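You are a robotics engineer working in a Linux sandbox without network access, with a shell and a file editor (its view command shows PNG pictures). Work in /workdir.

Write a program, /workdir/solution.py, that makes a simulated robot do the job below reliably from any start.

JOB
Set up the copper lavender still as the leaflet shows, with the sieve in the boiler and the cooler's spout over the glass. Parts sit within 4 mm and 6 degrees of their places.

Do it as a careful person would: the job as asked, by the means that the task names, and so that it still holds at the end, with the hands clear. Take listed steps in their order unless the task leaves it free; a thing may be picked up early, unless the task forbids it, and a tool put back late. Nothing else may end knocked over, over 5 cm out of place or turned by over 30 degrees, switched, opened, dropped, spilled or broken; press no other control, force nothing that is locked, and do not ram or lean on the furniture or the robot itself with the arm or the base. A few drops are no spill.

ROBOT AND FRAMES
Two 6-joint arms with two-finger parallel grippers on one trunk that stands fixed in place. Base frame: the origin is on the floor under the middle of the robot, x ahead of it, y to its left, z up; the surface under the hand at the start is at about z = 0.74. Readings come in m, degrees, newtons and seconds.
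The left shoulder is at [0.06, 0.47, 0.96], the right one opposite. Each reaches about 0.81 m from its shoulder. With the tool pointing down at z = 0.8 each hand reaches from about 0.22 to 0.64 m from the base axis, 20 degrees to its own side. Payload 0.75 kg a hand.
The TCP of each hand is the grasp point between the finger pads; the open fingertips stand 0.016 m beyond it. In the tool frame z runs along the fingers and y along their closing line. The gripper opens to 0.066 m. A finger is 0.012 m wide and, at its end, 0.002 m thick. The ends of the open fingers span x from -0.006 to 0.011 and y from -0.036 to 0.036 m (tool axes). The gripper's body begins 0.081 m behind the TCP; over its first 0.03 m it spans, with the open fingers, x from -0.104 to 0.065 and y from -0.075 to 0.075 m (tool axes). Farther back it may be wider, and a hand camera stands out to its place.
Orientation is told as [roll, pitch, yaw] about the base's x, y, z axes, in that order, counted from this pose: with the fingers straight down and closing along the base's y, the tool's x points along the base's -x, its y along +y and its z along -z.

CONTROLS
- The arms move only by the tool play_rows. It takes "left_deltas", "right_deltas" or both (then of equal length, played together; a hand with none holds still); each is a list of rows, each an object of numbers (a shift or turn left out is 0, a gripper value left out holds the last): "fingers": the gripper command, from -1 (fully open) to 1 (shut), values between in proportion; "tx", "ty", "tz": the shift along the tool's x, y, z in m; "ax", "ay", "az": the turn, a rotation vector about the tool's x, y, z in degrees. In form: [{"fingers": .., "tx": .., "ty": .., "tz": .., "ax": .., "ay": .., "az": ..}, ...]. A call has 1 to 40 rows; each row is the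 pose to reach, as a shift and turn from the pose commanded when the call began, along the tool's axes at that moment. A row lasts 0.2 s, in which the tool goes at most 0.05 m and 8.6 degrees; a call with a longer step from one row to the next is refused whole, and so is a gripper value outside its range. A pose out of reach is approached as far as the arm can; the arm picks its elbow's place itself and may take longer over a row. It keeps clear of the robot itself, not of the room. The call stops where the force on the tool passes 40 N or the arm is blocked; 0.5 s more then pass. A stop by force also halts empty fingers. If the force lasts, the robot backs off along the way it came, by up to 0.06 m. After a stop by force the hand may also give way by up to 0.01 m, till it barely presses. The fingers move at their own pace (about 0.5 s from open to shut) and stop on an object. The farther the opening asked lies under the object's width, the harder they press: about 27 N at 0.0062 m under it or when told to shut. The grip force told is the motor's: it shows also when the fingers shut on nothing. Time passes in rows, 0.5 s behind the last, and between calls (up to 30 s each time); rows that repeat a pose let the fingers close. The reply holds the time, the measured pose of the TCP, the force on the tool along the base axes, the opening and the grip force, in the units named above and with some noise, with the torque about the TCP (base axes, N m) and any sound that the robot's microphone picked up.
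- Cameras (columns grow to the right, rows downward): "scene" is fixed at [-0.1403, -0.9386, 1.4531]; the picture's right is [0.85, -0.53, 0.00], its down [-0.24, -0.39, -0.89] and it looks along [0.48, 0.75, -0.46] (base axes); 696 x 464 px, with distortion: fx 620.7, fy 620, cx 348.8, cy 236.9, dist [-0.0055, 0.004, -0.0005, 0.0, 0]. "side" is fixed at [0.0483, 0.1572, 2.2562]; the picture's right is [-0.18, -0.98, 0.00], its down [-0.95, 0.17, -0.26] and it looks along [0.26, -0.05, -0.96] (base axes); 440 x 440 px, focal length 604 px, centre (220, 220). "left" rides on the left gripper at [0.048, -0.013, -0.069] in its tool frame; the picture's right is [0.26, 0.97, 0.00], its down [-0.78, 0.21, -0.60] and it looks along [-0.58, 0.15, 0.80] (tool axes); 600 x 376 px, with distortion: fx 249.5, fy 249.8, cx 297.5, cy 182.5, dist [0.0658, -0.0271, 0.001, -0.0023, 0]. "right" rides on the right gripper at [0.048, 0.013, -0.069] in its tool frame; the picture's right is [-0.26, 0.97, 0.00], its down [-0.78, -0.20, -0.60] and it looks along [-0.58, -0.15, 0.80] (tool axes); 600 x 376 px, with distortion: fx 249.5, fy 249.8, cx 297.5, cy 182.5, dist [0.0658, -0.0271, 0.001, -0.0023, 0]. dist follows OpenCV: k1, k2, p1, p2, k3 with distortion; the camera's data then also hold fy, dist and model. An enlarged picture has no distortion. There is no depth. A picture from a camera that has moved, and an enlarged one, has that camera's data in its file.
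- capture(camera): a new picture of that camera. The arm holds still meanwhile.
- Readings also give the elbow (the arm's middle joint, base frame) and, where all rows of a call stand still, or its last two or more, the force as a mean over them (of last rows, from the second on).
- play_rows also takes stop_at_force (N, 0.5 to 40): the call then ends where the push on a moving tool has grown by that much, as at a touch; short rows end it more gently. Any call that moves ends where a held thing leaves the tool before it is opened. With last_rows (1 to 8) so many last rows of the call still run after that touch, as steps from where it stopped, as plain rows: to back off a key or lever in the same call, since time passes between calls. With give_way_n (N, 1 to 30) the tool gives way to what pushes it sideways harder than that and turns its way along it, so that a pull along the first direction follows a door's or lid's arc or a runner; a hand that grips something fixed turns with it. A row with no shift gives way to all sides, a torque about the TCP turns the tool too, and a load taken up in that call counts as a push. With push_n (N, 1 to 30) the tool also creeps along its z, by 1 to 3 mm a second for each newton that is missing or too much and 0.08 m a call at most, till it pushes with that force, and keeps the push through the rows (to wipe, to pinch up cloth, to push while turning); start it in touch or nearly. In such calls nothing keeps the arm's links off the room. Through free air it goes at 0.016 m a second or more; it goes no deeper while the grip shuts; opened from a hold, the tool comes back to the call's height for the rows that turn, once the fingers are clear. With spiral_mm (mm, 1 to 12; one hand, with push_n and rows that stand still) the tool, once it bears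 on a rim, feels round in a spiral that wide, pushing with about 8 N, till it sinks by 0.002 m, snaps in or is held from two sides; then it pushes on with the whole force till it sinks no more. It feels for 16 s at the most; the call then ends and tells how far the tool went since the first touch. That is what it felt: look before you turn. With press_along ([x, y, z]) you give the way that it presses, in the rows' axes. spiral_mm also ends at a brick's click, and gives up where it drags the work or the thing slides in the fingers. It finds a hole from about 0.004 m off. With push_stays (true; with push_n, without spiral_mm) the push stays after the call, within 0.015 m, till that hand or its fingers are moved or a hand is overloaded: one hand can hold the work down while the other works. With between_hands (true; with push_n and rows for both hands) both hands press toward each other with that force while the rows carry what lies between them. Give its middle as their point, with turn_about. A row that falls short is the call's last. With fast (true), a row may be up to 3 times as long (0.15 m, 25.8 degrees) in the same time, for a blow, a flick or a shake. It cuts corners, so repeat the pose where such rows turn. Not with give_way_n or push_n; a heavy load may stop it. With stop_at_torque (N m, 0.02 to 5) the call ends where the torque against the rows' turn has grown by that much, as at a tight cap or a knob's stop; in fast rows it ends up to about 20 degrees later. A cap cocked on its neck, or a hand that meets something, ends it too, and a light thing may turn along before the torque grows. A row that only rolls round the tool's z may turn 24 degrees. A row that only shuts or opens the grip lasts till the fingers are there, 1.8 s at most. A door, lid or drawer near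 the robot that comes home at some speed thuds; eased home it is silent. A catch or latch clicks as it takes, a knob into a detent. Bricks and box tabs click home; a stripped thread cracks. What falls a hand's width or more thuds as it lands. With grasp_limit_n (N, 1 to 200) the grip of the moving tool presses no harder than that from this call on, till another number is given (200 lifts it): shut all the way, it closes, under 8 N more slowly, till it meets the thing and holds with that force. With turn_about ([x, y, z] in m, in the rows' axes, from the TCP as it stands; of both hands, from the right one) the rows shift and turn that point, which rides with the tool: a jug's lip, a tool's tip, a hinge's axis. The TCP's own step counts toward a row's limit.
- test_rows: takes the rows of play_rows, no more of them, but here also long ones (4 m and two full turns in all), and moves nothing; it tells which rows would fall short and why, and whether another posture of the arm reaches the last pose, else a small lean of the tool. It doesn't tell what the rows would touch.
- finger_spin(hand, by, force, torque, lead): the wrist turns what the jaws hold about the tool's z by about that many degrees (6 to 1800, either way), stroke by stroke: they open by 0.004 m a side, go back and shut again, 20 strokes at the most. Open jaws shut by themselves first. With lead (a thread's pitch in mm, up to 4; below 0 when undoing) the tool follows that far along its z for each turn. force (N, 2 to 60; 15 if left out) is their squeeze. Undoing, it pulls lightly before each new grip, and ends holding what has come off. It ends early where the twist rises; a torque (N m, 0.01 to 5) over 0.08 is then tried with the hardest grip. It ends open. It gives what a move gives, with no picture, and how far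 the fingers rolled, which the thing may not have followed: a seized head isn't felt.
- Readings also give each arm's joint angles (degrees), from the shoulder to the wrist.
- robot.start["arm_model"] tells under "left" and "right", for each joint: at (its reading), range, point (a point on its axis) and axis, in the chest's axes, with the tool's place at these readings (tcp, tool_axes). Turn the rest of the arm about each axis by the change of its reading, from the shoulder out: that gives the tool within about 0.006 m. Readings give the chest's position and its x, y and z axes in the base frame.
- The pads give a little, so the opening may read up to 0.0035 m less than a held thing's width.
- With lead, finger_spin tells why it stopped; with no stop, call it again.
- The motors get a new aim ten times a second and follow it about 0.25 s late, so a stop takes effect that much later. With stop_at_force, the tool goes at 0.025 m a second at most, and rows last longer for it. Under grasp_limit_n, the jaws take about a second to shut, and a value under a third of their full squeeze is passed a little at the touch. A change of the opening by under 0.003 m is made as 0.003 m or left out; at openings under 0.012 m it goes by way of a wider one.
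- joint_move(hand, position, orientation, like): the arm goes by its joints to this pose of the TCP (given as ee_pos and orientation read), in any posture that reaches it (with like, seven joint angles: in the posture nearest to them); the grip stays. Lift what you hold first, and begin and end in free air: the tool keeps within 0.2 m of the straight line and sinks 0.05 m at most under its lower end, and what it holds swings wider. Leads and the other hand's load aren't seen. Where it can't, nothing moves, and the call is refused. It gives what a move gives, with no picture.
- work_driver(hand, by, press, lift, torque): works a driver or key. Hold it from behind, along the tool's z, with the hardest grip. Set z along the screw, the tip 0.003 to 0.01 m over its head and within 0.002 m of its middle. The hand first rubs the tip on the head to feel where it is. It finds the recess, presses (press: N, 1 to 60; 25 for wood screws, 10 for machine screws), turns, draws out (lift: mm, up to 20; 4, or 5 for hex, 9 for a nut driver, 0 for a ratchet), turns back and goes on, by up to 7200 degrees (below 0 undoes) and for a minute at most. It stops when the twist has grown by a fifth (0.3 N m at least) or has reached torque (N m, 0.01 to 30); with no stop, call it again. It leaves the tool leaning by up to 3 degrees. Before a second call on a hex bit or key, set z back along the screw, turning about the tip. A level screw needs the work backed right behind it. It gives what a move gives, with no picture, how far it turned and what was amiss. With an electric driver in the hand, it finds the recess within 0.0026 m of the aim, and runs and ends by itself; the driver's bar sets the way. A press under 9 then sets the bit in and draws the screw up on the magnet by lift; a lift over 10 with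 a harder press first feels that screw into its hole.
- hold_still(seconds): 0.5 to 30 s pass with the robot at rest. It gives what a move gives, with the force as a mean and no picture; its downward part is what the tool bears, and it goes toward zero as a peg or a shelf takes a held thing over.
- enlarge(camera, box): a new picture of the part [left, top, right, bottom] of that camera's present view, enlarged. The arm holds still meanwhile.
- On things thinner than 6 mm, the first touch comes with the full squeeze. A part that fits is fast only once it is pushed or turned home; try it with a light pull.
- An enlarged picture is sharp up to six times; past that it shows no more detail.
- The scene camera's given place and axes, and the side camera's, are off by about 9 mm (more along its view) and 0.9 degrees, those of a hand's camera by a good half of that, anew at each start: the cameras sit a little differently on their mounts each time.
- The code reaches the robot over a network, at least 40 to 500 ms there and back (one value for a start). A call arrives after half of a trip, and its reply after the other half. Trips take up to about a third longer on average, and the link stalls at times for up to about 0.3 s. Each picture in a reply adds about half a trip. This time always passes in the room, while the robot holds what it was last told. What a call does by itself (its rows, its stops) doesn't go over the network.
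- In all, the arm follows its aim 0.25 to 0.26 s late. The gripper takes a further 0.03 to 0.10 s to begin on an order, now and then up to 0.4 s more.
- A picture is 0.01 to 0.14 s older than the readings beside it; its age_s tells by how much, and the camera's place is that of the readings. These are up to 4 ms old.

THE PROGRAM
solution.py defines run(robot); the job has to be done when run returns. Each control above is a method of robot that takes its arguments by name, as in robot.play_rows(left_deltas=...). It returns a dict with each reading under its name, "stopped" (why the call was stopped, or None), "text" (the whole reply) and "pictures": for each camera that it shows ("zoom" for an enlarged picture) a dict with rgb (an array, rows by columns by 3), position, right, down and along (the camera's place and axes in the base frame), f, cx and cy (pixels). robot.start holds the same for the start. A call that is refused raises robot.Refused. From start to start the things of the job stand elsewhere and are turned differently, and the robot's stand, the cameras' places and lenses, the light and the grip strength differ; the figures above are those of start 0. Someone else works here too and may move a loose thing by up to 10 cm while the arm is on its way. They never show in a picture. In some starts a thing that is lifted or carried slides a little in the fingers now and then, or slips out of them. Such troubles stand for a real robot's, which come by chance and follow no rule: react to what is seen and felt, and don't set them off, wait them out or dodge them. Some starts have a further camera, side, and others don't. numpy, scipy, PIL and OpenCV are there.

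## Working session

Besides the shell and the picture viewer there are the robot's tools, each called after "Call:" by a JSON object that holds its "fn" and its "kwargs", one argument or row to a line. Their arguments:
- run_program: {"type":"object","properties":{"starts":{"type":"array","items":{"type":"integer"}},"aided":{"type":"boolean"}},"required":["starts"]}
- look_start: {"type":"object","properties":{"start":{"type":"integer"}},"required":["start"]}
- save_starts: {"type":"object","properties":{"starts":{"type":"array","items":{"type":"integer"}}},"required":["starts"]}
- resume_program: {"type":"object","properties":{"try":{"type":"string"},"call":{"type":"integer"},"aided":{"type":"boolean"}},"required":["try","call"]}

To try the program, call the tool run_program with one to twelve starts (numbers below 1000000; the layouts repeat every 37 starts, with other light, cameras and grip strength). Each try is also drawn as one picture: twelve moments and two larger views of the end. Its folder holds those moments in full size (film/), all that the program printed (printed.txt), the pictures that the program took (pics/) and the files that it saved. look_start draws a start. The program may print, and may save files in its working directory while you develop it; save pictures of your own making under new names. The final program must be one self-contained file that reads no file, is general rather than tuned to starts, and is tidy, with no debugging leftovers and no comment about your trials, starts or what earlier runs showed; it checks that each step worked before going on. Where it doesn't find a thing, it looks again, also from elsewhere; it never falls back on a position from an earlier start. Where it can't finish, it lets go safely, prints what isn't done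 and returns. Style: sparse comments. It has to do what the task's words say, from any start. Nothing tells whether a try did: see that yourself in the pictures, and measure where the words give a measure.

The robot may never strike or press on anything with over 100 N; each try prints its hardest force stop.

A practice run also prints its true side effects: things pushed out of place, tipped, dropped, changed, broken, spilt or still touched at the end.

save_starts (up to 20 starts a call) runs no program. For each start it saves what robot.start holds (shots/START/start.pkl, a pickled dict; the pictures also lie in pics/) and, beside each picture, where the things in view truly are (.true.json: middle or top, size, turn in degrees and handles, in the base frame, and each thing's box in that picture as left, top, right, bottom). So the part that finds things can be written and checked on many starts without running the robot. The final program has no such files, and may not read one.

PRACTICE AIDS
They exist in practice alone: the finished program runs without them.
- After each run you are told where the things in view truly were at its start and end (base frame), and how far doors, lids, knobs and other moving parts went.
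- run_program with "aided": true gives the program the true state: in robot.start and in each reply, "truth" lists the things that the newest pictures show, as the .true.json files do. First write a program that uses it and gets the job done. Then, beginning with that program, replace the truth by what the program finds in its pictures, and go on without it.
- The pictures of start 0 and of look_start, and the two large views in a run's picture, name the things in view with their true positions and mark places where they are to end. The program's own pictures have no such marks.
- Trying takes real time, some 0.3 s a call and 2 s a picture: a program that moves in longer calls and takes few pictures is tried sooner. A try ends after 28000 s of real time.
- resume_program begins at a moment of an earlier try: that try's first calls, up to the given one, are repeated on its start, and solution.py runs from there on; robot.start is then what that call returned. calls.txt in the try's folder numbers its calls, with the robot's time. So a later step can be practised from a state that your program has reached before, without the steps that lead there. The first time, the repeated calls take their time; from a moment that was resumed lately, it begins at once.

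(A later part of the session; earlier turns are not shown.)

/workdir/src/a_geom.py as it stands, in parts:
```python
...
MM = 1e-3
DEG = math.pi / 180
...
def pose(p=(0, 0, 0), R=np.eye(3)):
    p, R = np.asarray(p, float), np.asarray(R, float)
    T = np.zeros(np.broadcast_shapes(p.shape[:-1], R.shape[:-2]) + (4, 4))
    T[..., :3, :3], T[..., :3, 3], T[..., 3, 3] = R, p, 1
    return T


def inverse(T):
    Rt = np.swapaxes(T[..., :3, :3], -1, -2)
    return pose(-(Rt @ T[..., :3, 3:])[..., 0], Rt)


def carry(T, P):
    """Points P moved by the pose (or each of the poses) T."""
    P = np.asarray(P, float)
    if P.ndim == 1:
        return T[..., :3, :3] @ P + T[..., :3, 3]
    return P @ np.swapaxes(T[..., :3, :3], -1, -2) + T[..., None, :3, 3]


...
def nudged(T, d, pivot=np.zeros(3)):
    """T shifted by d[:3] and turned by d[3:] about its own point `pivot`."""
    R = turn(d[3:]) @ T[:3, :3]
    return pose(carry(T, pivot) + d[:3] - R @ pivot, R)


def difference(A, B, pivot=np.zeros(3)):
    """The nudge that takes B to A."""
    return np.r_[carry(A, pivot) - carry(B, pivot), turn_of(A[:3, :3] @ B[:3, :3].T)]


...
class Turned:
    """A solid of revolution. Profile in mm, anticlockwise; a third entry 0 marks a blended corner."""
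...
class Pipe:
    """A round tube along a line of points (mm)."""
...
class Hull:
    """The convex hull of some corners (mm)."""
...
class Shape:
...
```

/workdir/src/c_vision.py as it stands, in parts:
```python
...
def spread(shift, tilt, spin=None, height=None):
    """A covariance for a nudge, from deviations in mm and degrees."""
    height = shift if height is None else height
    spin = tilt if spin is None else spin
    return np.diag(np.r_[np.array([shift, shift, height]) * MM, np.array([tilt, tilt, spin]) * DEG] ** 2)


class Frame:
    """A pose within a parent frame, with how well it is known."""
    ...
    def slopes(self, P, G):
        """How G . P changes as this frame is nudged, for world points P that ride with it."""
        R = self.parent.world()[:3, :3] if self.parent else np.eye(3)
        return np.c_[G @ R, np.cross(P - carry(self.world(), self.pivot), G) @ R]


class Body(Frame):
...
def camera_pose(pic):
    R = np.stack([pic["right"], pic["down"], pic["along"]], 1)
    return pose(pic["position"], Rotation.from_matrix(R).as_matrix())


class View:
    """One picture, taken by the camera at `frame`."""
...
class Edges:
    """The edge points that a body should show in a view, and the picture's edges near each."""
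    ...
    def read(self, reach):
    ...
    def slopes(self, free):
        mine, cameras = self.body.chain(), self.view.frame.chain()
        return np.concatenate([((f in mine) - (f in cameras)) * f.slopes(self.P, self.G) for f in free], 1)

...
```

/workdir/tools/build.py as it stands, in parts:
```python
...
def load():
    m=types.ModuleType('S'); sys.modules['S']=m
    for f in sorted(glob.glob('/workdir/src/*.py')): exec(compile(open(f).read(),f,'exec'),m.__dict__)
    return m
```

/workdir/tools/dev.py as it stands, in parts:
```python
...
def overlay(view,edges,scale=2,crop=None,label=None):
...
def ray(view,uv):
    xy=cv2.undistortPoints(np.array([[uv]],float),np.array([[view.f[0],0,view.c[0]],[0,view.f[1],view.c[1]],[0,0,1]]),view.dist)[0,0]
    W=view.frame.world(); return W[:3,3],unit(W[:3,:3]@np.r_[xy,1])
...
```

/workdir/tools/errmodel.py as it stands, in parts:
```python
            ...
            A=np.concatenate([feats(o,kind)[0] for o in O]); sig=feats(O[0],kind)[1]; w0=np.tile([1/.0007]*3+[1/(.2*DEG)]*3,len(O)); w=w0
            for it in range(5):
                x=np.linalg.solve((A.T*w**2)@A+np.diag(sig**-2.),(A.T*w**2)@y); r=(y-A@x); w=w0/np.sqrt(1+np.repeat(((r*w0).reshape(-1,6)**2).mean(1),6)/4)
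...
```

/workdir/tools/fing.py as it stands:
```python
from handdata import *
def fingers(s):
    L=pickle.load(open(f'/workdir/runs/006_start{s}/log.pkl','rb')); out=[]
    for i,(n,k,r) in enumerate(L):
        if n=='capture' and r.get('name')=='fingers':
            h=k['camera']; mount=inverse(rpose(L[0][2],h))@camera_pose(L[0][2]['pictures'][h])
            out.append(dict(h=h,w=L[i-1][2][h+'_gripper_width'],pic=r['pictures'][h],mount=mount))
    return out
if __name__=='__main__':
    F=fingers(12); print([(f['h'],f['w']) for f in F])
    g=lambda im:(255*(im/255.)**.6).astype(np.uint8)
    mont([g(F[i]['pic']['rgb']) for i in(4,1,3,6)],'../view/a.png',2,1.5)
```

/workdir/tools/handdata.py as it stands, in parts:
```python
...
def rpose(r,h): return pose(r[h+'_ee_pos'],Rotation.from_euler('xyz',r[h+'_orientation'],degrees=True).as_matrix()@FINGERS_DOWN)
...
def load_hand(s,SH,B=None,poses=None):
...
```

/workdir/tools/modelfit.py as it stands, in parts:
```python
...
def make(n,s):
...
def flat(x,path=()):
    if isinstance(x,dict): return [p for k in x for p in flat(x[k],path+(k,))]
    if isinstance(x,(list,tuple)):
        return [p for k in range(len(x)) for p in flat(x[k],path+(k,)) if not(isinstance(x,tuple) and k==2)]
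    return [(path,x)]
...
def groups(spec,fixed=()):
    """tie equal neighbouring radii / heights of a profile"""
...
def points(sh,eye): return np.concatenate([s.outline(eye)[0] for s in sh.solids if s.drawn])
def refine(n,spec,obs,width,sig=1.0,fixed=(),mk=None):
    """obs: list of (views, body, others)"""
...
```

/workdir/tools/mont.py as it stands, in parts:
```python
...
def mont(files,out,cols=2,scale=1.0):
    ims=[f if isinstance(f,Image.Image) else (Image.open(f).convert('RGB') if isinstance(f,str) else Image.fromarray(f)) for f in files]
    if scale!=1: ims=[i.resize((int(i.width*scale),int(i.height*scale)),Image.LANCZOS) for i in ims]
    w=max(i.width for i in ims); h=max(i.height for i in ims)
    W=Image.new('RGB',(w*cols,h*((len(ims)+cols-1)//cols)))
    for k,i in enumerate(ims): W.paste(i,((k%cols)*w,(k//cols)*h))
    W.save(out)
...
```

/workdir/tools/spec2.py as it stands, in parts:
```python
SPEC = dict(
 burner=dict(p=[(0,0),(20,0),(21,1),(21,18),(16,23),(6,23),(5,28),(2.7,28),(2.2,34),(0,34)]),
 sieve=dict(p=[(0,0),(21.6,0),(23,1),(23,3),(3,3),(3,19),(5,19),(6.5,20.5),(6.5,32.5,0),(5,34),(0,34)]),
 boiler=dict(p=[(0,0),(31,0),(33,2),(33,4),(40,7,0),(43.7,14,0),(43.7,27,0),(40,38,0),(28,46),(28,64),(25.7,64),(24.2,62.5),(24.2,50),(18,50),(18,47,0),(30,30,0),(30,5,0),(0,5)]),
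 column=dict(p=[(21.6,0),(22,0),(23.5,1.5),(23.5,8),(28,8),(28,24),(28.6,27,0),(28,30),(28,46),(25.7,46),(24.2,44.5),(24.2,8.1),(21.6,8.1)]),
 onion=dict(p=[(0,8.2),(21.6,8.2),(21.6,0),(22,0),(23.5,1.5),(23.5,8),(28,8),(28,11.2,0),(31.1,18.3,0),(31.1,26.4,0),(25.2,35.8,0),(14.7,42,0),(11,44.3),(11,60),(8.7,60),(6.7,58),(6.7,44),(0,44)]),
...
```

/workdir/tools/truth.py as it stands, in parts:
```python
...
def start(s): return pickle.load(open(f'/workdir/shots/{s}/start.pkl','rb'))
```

View /workdir/view/a.png

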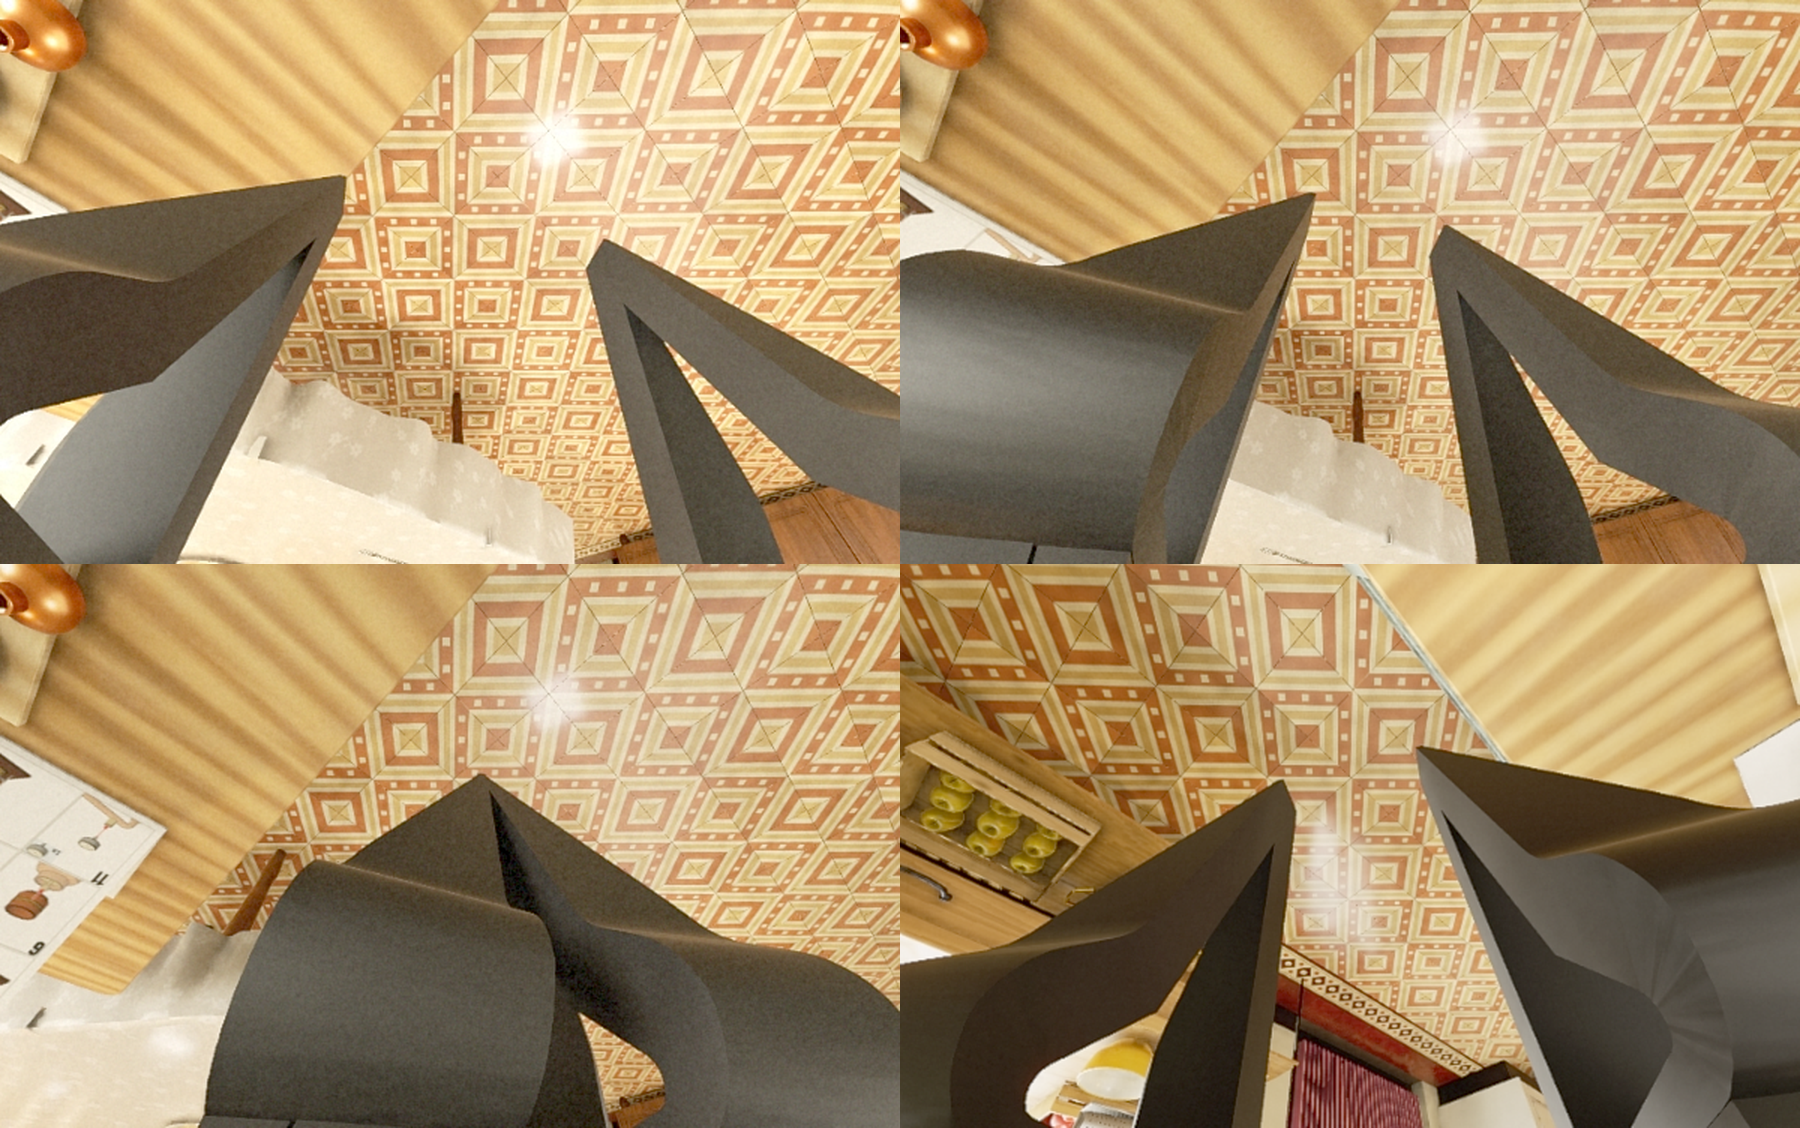

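```bash
cd /workdir/tools; cat > f1.py <<'E'
from fing import *
F=fingers(12)
def V(i,s): 
    f=F[i]; return View(f['pic'],Frame(pose([0,-s*f['w']/2,0])@f['mount']))
p=lambda u,v:(u/1.5-.5,v/1.5-.5)
print(F[4]['mount'])
for s,pts in[(-1,[((343,176),(411,193)),((346,178),(414,195)),((345,211),(413,222)),((314,240),(402,248)),((165,282),(345,313)),((155,381),(330,400))]),(1,[((607,239),(548,225)),((603,240),(544,226)),((587,266),(531,256)),((624,304),(558,290))])]:
    for a,b in pts: print(s,tri((V(4,s),p(*a)),(V(1,s),p(*b)))*1000)
def on_y(v,uv,y):
    o,d=ray(v,uv); return (o+d*(y-o[1])/d[1])*1000
for y in(0,-.003,.003):
  print(y,on_y(V(4,-1),p(345,211),y),on_y(V(4,-1),p(180,563),y),on_y(V(4,1),p(587,266),y),on_y(V(4,1),p(655,563),y))
E
python f1.py
```

```text
[[ 0.2553 -0.7755 -0.5775  0.0483]
 [ 0.9669  0.2057  0.1512 -0.0126]
 [ 0.0016 -0.5969  0.8023 -0.0705]
 [ 0.      0.      0.      1.    ]]
-1 [ 8.0512  5.4467 15.5209]
-1 [ 7.9519  6.2538 15.0525]
-1 [ 1.9135  7.4256 11.405 ]
-1 [ 6.9244  5.7432 -9.5671]
-1 [ 20.145    0.5687 -42.0046]
-1 [ 11.3346   0.8675 -46.383 ]
1 [ 9.212   7.9529 13.7625]
1 [ 8.7317  7.0469 13.6593]
1 [-0.8769  7.7707 14.6975]
1 [ 2.5661  9.2001 -4.104 ]
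0 [-25.6648   0.      58.3278] [-27.9872   0.     -49.8019] [6.5405 0.     2.4478] [ -7.7011   0.     -50.8155]
-0.003 [-36.5461  -3.      77.2959] [-39.2103  -3.     -46.7488] [ 9.2905 -3.     -2.363 ] [ -4.0125  -3.     -52.1159]
0.003 [-14.7835   3.      39.3597] [-16.764   3.    -52.855] [3.7904 3.     7.2587] [-11.3898   3.     -49.5152]
```

```bash
cd /workdir/tools; cat > f2.py <<'E'
from fing import *
def blade(p,s):
    x0,x1,t0,xb0,xb1,t1=p
    return Shape(Hull([(x,s*y,z) for xs,t,z in[((x0,x1),t0,16),((xb0,xb1),t1,-40)] for x in xs for y in(0,t)],step=1.0))
def shoulder(s): return Shape(Hull([(x,s*y,z) for x,z in[(17,-36),(27,-42),(33,-52),(30,-62),(10,-62),(10,-36)] for y in(-2,21)],drawn=False))
par=np.array([-1.5,8.5,1.5,-16,19,17.]); groups={}
for s in(0,5,12):
    for f in fingers(s):
        if f['w']>.025: groups.setdefault((s,f['h']),[]).append(f)
for s in range(1,40,2):
    st=start(s)
    for h in('left','right'): groups[s+100,h]=[dict(w=st[h+'_gripper_width'],pic=st['pictures'][h],mount=inverse(rpose(st,h))@camera_pose(st['pictures'][h]))]
G=[]
for k,fs in groups.items():
    m=Frame(fs[0]['mount'].copy(),cov=spread(5,.5)); m.T0=m.T.copy(); G.append((k,m,[(View(f['pic'],m),f['w']) for f in fs]))
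def bodies(par,w): return [Body('f',blade(par,s),pose([0,s*w/2,0])) for s in(-1,1)],[Body('s',shoulder(s),pose([0,s*w/2,0])) for s in(-1,1)]
for it in range(4):
    for k,m,vs in G:
        m.T=m.T0.copy(); m.cov=spread(5,.5)
        for v,w in vs[::-1]:
            B,O=bodies(par,w); fit([v],B,[m],O); m.cov=m.cov+spread(.5,.1)
    rows=[]; K=len(par); n=K+6*len(G)
    for i,(k,m,vs) in enumerate(G):
        for v,w in vs:
            B,O=bodies(par,w)
            for b,s in zip(B,(-1,1)):
                e=Edges(v,b,B+O,12); J=np.zeros((e.count,n)); eye=carry(inverse(b.T),v.eye()); P0=points(b.shape,eye)[e.index]
                for j in range(K):
                    P1=points(blade(par+np.eye(K)[j]*1e-4,s),eye)
                    if len(P1)==len(points(b.shape,eye)): J[:,j]=((P1[e.index]-P0)*e.G).sum(1)/1e-4
                J[:,K+6*i:K+6*i+6]=e.slopes([m]); rows.append((J,e.strength*e.rim[:,None],e.offset))
    J,st,off=[np.concatenate(x) for x in zip(*rows)]
    info=np.eye(n)/9; back=np.zeros(n)
    for i,(k,m,vs) in enumerate(G): info[K+6*i:K+6*i+6,K+6*i:K+6*i+6]=np.linalg.inv(spread(5,.5)); back[K+6*i:K+6*i+6]=difference(m.T0,m.T)
    d=np.zeros(n)
    for w in[5,5,4,3,2,2,1,1,1,1]:
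        p=st*np.exp(-.5*((off-(J@d)[:,None])/w)**2); p/=(p.sum(1)+.15)[:,None]*4*w
        H=info+J.T@(J*p.sum(1)[:,None]); d=np.linalg.solve(H,info@back+J.T@(p*off).sum(1))
    par=par+d[:K]; D=np.array([difference(m.T,m.T0)+d[K+6*i:K+6*i+6] for i,(k,m,vs) in enumerate(G)])*np.r_[[1e3]*3,[1/DEG]*3]
    print(par,D.mean(0).round(2),D.std(0).round(2))
print(D[:6].round(1))
ims=[]
for k,m,vs in G[:2]+G[4:5]+G[8:9]:
    v,w=vs[1%len(vs)]; B,O=bodies(par,w); ims.append(overlay(v,[Edges(v,b,B+O,4) for b in B],1.5))
mont(ims,'../view/a.png')
E
python f2.py
```

```text
[ -1.5      7.0013   0.8389 -16.      18.7557  20.3546] [-3.87  0.26  0.53  0.14  1.03 -0.07] [3.85 4.01 4.32 0.5  0.41 0.48]
[ -1.3403   8.9373   0.481  -11.1285  22.2023  18.7636] [-0.63  0.01  1.54 -0.03  0.04 -0.05] [4.   4.48 4.62 1.4  0.44 0.57]
[ -0.7124   9.3146   1.1354 -10.4412  22.4888  19.6239] [-0.12  0.03  1.86  0.    0.02 -0.04] [3.95 4.7  4.71 1.43 0.46 0.79]
[ -0.6574   9.3351   1.2709 -10.4042  22.4637  19.8623] [-0.01  0.13  1.71 -0.01  0.02  0.  ] [4.07 4.56 4.5  1.42 0.46 0.74]
[[ 1.6  5.5 -2.4  1.2 -0.   0.8]
 [ 1.3 -1.4 -7.8 -1.2  0.4 -0.2]
 [-3.7  8.   7.6  0.9 -0.   0.8]
 [-2.8 -6.1  1.2 -1.1 -0.1 -0.1]
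 [ 0.  -3.3  2.3  1.6  0.2  0.9]
 [-1.2 -5.9  1.8 -1.   0.2 -1. ]]
```

View /workdir/view/a.png

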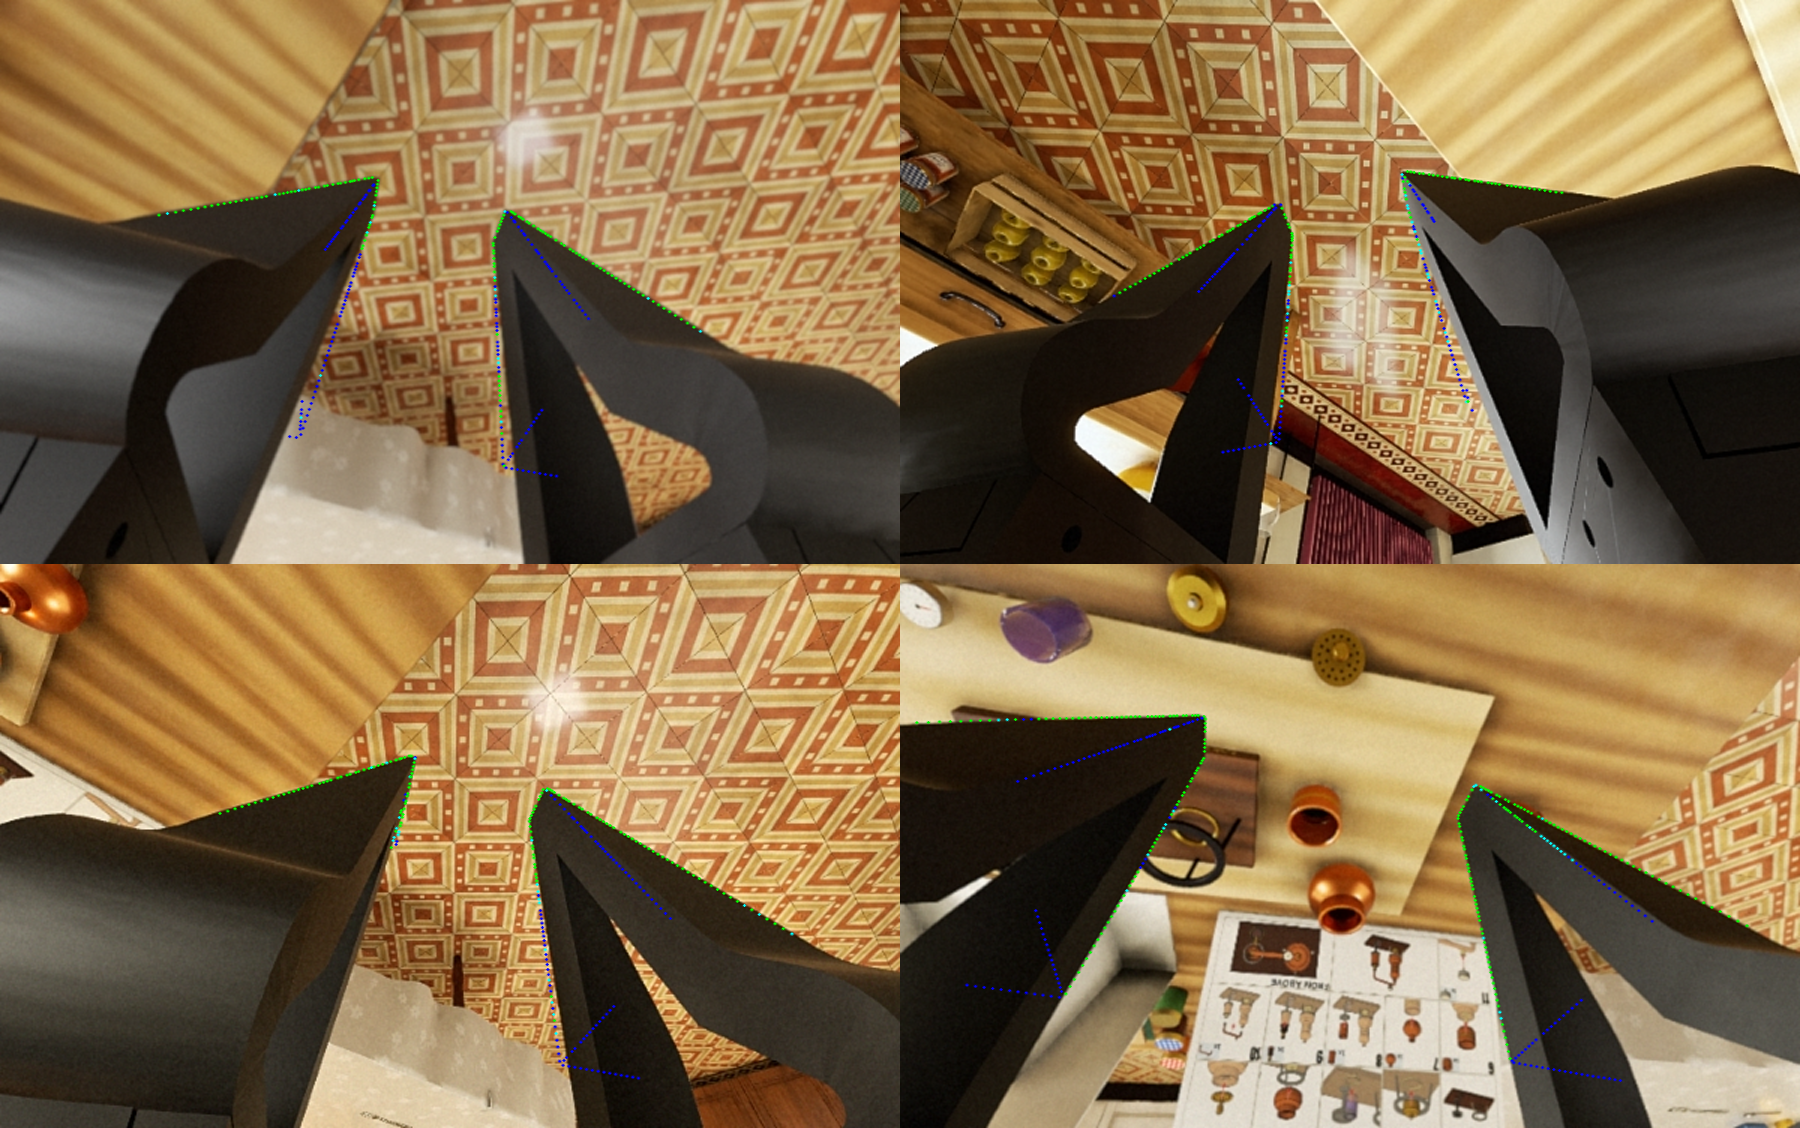

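```bash
cd /workdir/tools; python - <<'E'
s=open('f2.py').read()
s=s.replace("x0,x1,t0,xb0,xb1,t1=p","x0,x1,t0,xb0,xb1,t1,i0,i1=p").replace("""for xs,t,z in[((x0,x1),t0,16),((xb0,xb1),t1,-40)] for x in xs for y in(0,t)]""","""for xs,t,z in[((x0,x1),(i0,t0),16),((xb0,xb1),(i1,t1),-40)] for x in xs for y in t]""").replace("par=np.array([-1.5,8.5,1.5,-16,19,17.])","par=np.array([-1,9,1.5,-15,21,19.,0,2])").replace("range(4)","range(5)")
open('f2.py','w').write(s)
E
python f2.py
```

```text
[ -1.       8.8199   1.1422 -15.      21.5055  21.1246  -0.2847   2.    ] [-0.72  0.16  2.09  0.01  0.03 -0.  ] [4.4  3.95 4.97 0.93 0.4  0.47]
[ -0.6255   9.3244   1.7177 -20.0207  20.8653  25.6276   0.059    5.2542] [ 0.29  0.1   1.04 -0.   -0.   -0.04] [4.59 3.68 5.6  0.31 0.29 0.4 ]
[ -0.6528   9.2808   1.7762 -20.7401  20.5799  26.3784   0.0602   5.609 ] [ 0.06 -0.14  1.58 -0.    0.01 -0.11] [4.54 3.84 5.13 0.27 0.28 0.46]
[ -0.6954   9.2408   1.7664 -20.8245  20.5205  26.435    0.0544   5.6269] [ 0.01 -0.15  1.6  -0.    0.02 -0.11] [4.54 3.85 5.13 0.26 0.28 0.46]
[ -0.711    9.2256   1.7696 -20.8321  20.5088  26.4289   0.0567   5.6256] [ 0.   -0.15  1.59 -0.    0.01 -0.11] [4.54 3.84 5.14 0.26 0.28 0.46]
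[[ 2.   2.4 -2.7 -0.2 -0.2  0. ]
 [ 1.4  1.6 -8.6  0.1  0.4  0.4]
 [-3.7  6.   7.9 -0.1 -0.1  0.3]
 [-2.9 -3.7  1.3  0.1 -0.   0.5]
 [ 0.4 -6.8  2.7 -0.1 -0.2  0.2]
 [-1.  -2.7  2.   0.5 -0.  -0.1]]
```

View /workdir/view/a.png

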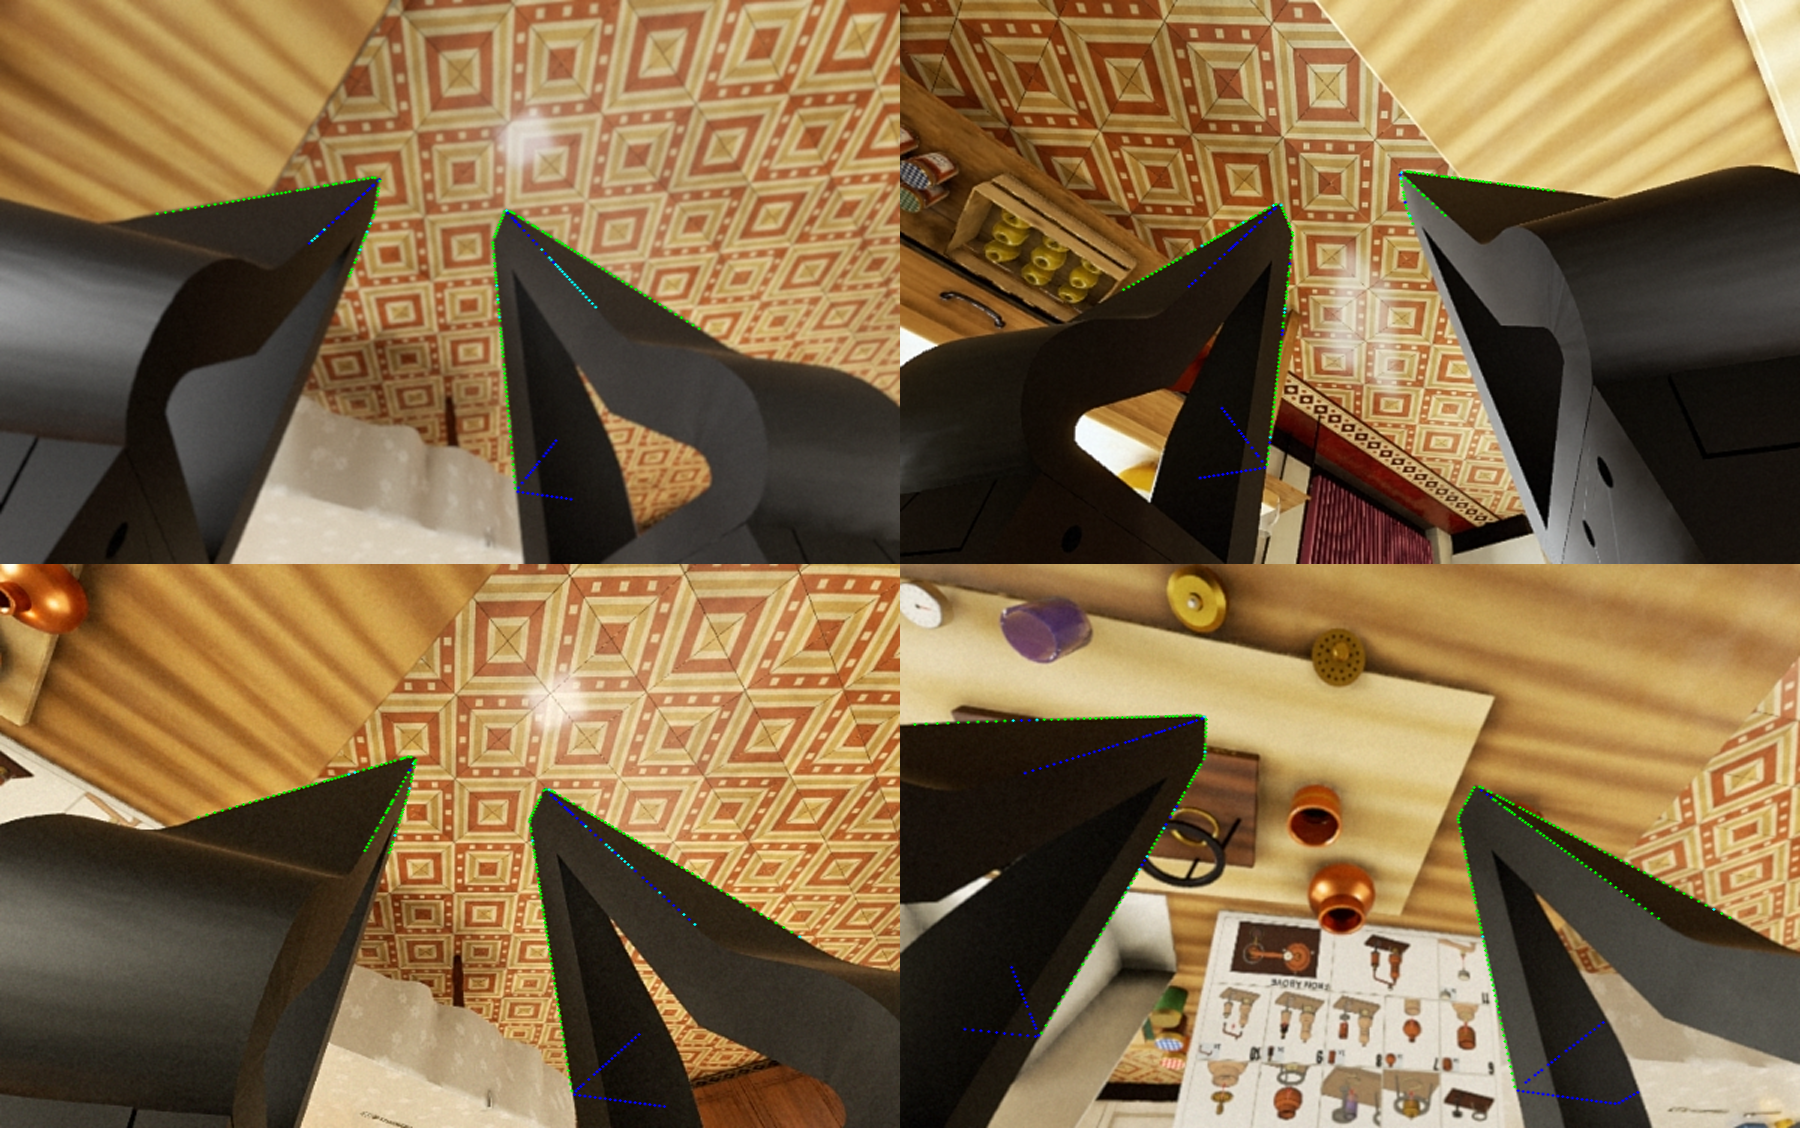

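```bash
cd /workdir/tools; cat > f3.py <<'E'
from fing import *
def mk(s,h,d):
    F=[f for f in fingers(s) if f['h']==h]; m=nudged(F[0]['mount'],np.array(d)*np.r_[[MM]*3,[DEG]*3])
    return lambda i,sg: View(F[i]['pic'],Frame(pose([0,-sg*F[i]['w']/2,0])@m))
def on_face(v,uv,sg):
    o,d=ray(v,((uv[0]+.5)/1.5-.5,(uv[1]+.5)/1.5-.5)); n=np.array([0,sg,.0995]); return ((o+d*(.0995*.0166-o@n)/(d@n))*1000).round(1)
V=mk(0,'left',[2,2.4,-2.7,-.2,-.2,0])
for uv in[(635,338),(680,357),(725,370),(755,400),(767,450),(765,490),(527,563),(513,270),(612,413),(710,475)]: print(on_face(V(1,1),uv,1))
V=mk(0,'right',[1.4,1.6,-8.6,.1,.4,.4]); print()
for uv in[(1160,318),(1100,330),(1050,360),(1020,410),(1030,460),(1250,563)]: print(on_face(V(1,-1),(uv[0]-900,uv[1]),-1))
E
python f3.py; cat > n1.py <<'E'
from modelfit import *
import modelfit, handdata
from spec2 import SPEC
from handdata import load_hand
def arc(c,r,a0,a1): return [(c[0]+r*math.cos(a),0,c[1]+r*math.sin(a)) for a in np.linspace(a0,a1,7)*DEG]
def mk(n,s):
    if n=='neck':
        L,H0,H1,b0,b1,r,dz=s['t']; a=math.degrees(math.atan2(H1-H0,L-b0-b1))
        return Shape(Pipe([(0,0,13)]+arc((b0,H0-b0),b0,180,90+a)+arc((L-b1,H1-b1),b1,90+a,0)+[(L,0,dz+13)],r),Turned(s['c']),Turned(s['c'],(L,0,dz)),Turned(s['s'],(s['x'][0],0,0)))
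    return make(n,s)
SPEC['neck']=dict(t=[135,68.5,75,11,11,5.9,38], c=[(0,0),(4.5,0),(6,1.5),(6,12),(9,12),(9,15),(0,15)], s=[(0,79),(6.7,79),(6.7,96),(4.7,96),(3.2,94.5),(3.2,81),(0,81)], x=[105])
SH={n:mk(n,s) for n,s in SPEC.items()}; P=pickle.load(open('hp2.pkl','rb'))
D=[load_hand(s,SH,poses=P[s]) for s in(0,5,12)]
obs=[]
for B,out in D:
    for o in out:
        if o['name']=='neck':
            b=Body('neck',SH['neck'],B['neck'].T.copy(),cov=spread(1,.3)); fit([o['v'],o['z']],[b],[b],list(x for x in B.values() if x.name!='neck'),keep=False); obs.append(([o['v'],o['z']],b,[b]+[x for x in B.values() if x.name!='neck']))
sp=SPEC['neck']
for w in(4,3,2,1.5): sp=refine('neck',sp,obs,w,mk=mk,fixed=[('t',0),('c',1,0),('c',2,0),('c',2,1)]); print(sp)
mont([overlay(vs[1],[Edges(vs[1],b,o,4,5)],1) for vs,b,o in obs[:9]],'../view/a.png',3)
E
python n1.py
```

```text
[ 21.3   5.6 -39.4]
[ 24.8   6.2 -45.2]
[ 27.9   6.6 -49.2]
[ 28.2   6.9 -52.7]
[ 26.1   7.2 -56. ]
[ 23.7   7.4 -58.1]
[-22.6   6.7 -50.2]
[ 3.3  1.9 -2.4]
[ 11.6   6.  -43.9]
[ 19.7   7.1 -55.2]

[ 19.5  -5.5 -38.8]
[ 25.1  -6.3 -46.4]
[ 27.1  -6.9 -52.3]
[ 26.   -7.3 -57.1]
[ 22.   -7.6 -59.6]
[-24.   -7.  -54.1]
{'t': [135, 67.99, 74.64, 12.11, 8.56, 5.4, 37.97], 'c': [(0, 0), (4.5, 0), (6, 1.5), (6, 11.99), (8.97, 11.99), (8.97, 15.72), (0, 15.72)], 's': [(0, 80.01), (6.56, 80.01), (6.56, 96.04), (4.65, 96.04), (3.33, 94.11), (3.33, 80.68), (0, 80.68)], 'x': [104.89]}
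{'t': [135, 68.15, 74.59, 12.5, 7.61, 5.38, 37.91], 'c': [(0, 0), (4.5, 0), (6, 1.5), (6, 12.09), (8.99, 12.09), (8.99, 15.82), (0, 15.82)], 's': [(0, 80.05), (6.57, 80.05), (6.57, 96.07), (4.62, 96.07), (3.3, 94.1), (3.3, 80.36), (0, 80.36)], 'x': [104.92]}
{'t': [135, 68.2, 74.54, 12.77, 7.35, 5.38, 37.87], 'c': [(0, 0), (4.5, 0), (6, 1.5), (6, 12.14), (8.99, 12.14), (8.99, 15.83), (0, 15.83)], 's': [(0, 80.02), (6.57, 80.02), (6.57, 96.02), (4.63, 96.02), (3.24, 94.17), (3.24, 80.13), (0, 80.13)], 'x': [104.95]}
{'t': [135, 68.23, 74.43, 12.86, 7.23, 5.37, 37.77], 'c': [(0, 0), (4.5, 0), (6, 1.5), (6, 12.13), (8.98, 12.13), (8.98, 15.86), (0, 15.86)], 's': [(0, 79.95), (6.57, 79.95), (6.57, 95.97), (4.63, 95.97), (3.23, 94.13), (3.23, 80.01), (0, 80.01)], 'x': [104.99]}
```

View /workdir/view/a.png

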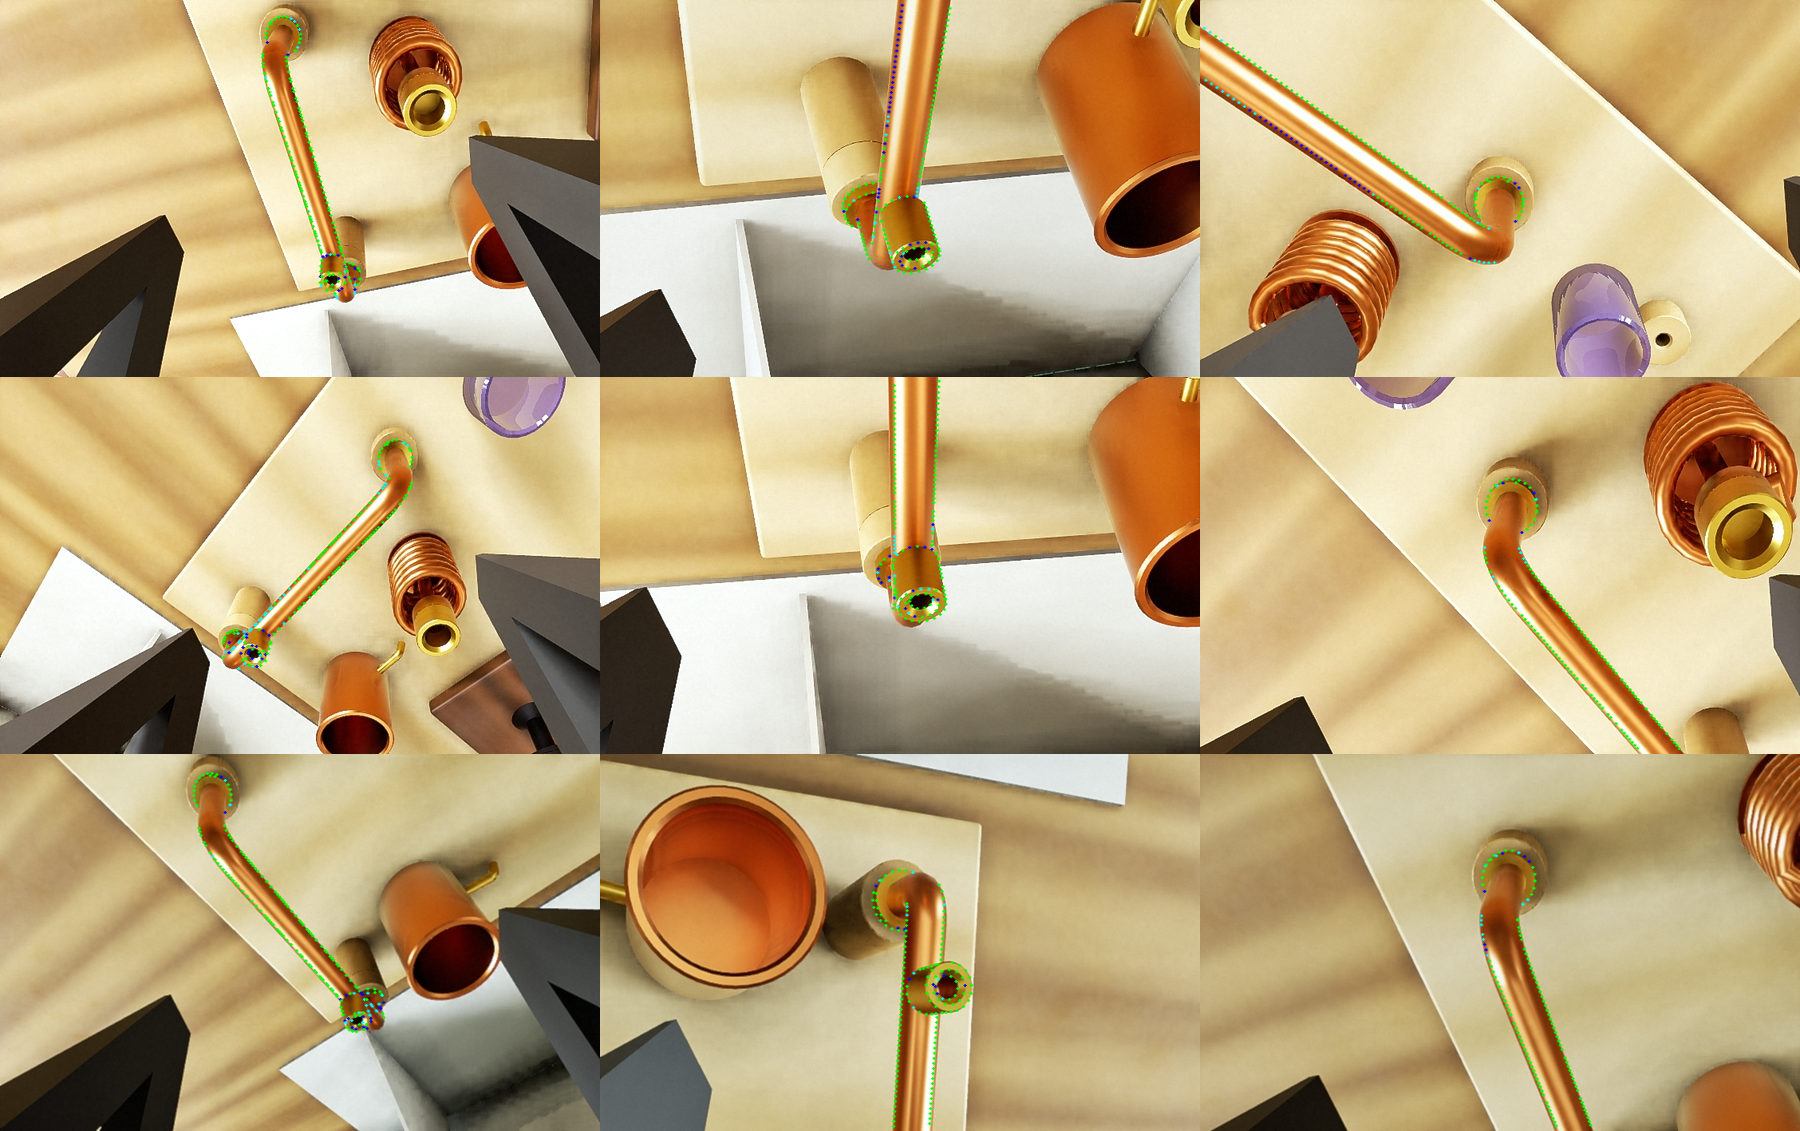

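```bash
cd /workdir/tools; cat > s1.py <<'E'
from modelfit import *
from spec2 import SPEC
from handdata import load_hand
def rounded(x,y,z,r,step):
    X,Y=x-r,y-r; c=[(-X,-Y),(X,-Y),(X,Y),(-X,Y)]
    return [Pipe([(*c[i],h),(*c[i-1],h)],r,step=step) for i in range(4) for h in(r,z-r)]+[Hull([(i*(x-a),j*(y-b),h) for i in(-1,1) for j in(-1,1) for a,b,h in[(r,r,0),(r,r,z),(0,r,r),(r,0,r),(0,r,z-r),(r,0,z-r)]],drawn=False)]
def mk(n,s):
    sh=make(n,s); return Shape(*rounded(*s['b'],3),*sh.solids[1:])
SPEC['stand']['b']=[75,130,16,2.5]; SPEC['board']['b']=[160,340,12,1.5]
SH={n:(mk if n in('stand','board') else make)(n,s) for n,s in SPEC.items()}; P=pickle.load(open('hp2.pkl','rb'))
D=[load_hand(s,SH,poses=P[s]) for s in(0,5,12)]
for it in range(2):
  for B,out in D:
    for o in out: o['cam'].cov=spread(1,.3); fit([o['v'],o['z']],[b for b in B.values() if b.name!='neck'],[o['cam']],[B['neck']],wide=False,rounds=2)
  for n in('stand','board'):
    obs=[([o['v'],o['z']],B[n],list(B.values())) for B,out in D for o in out[::2]]
    fx=[p for p,v in flat(SPEC[n]) if p[0] not in('b',)]
    for w in(2,1.5): SPEC[n]=refine(n,SPEC[n],obs,w,mk=mk,fixed=fx); print(n,SPEC[n]['b'])
ims=[]
for B,out in D:
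    for o in [o for o in out if o['name']=='stand'][1::5][:2]: ims.append(overlay(o['z'],[Edges(o['z'],B[n],list(B.values()),4,12) for n in('stand','board')],1.5))
mont(ims,'../view/a.png',2)
E
python s1.py
```

```text
stand [74.73, 129.27, 15.3, 1.1]
stand [74.72, 129.26, 14.94, 0.56]
board [159.98, 339.98, 11.34, 0.48]
board [160.02, 340.02, 10.9, 0.0]
stand [74.67, 128.67, 14.66, 0.04]
stand [74.65, 128.39, 14.64, 0.02]
board [159.98, 340.05, 10.9, 0.0]
board [159.98, 340.05, 10.9, 0.0]
```

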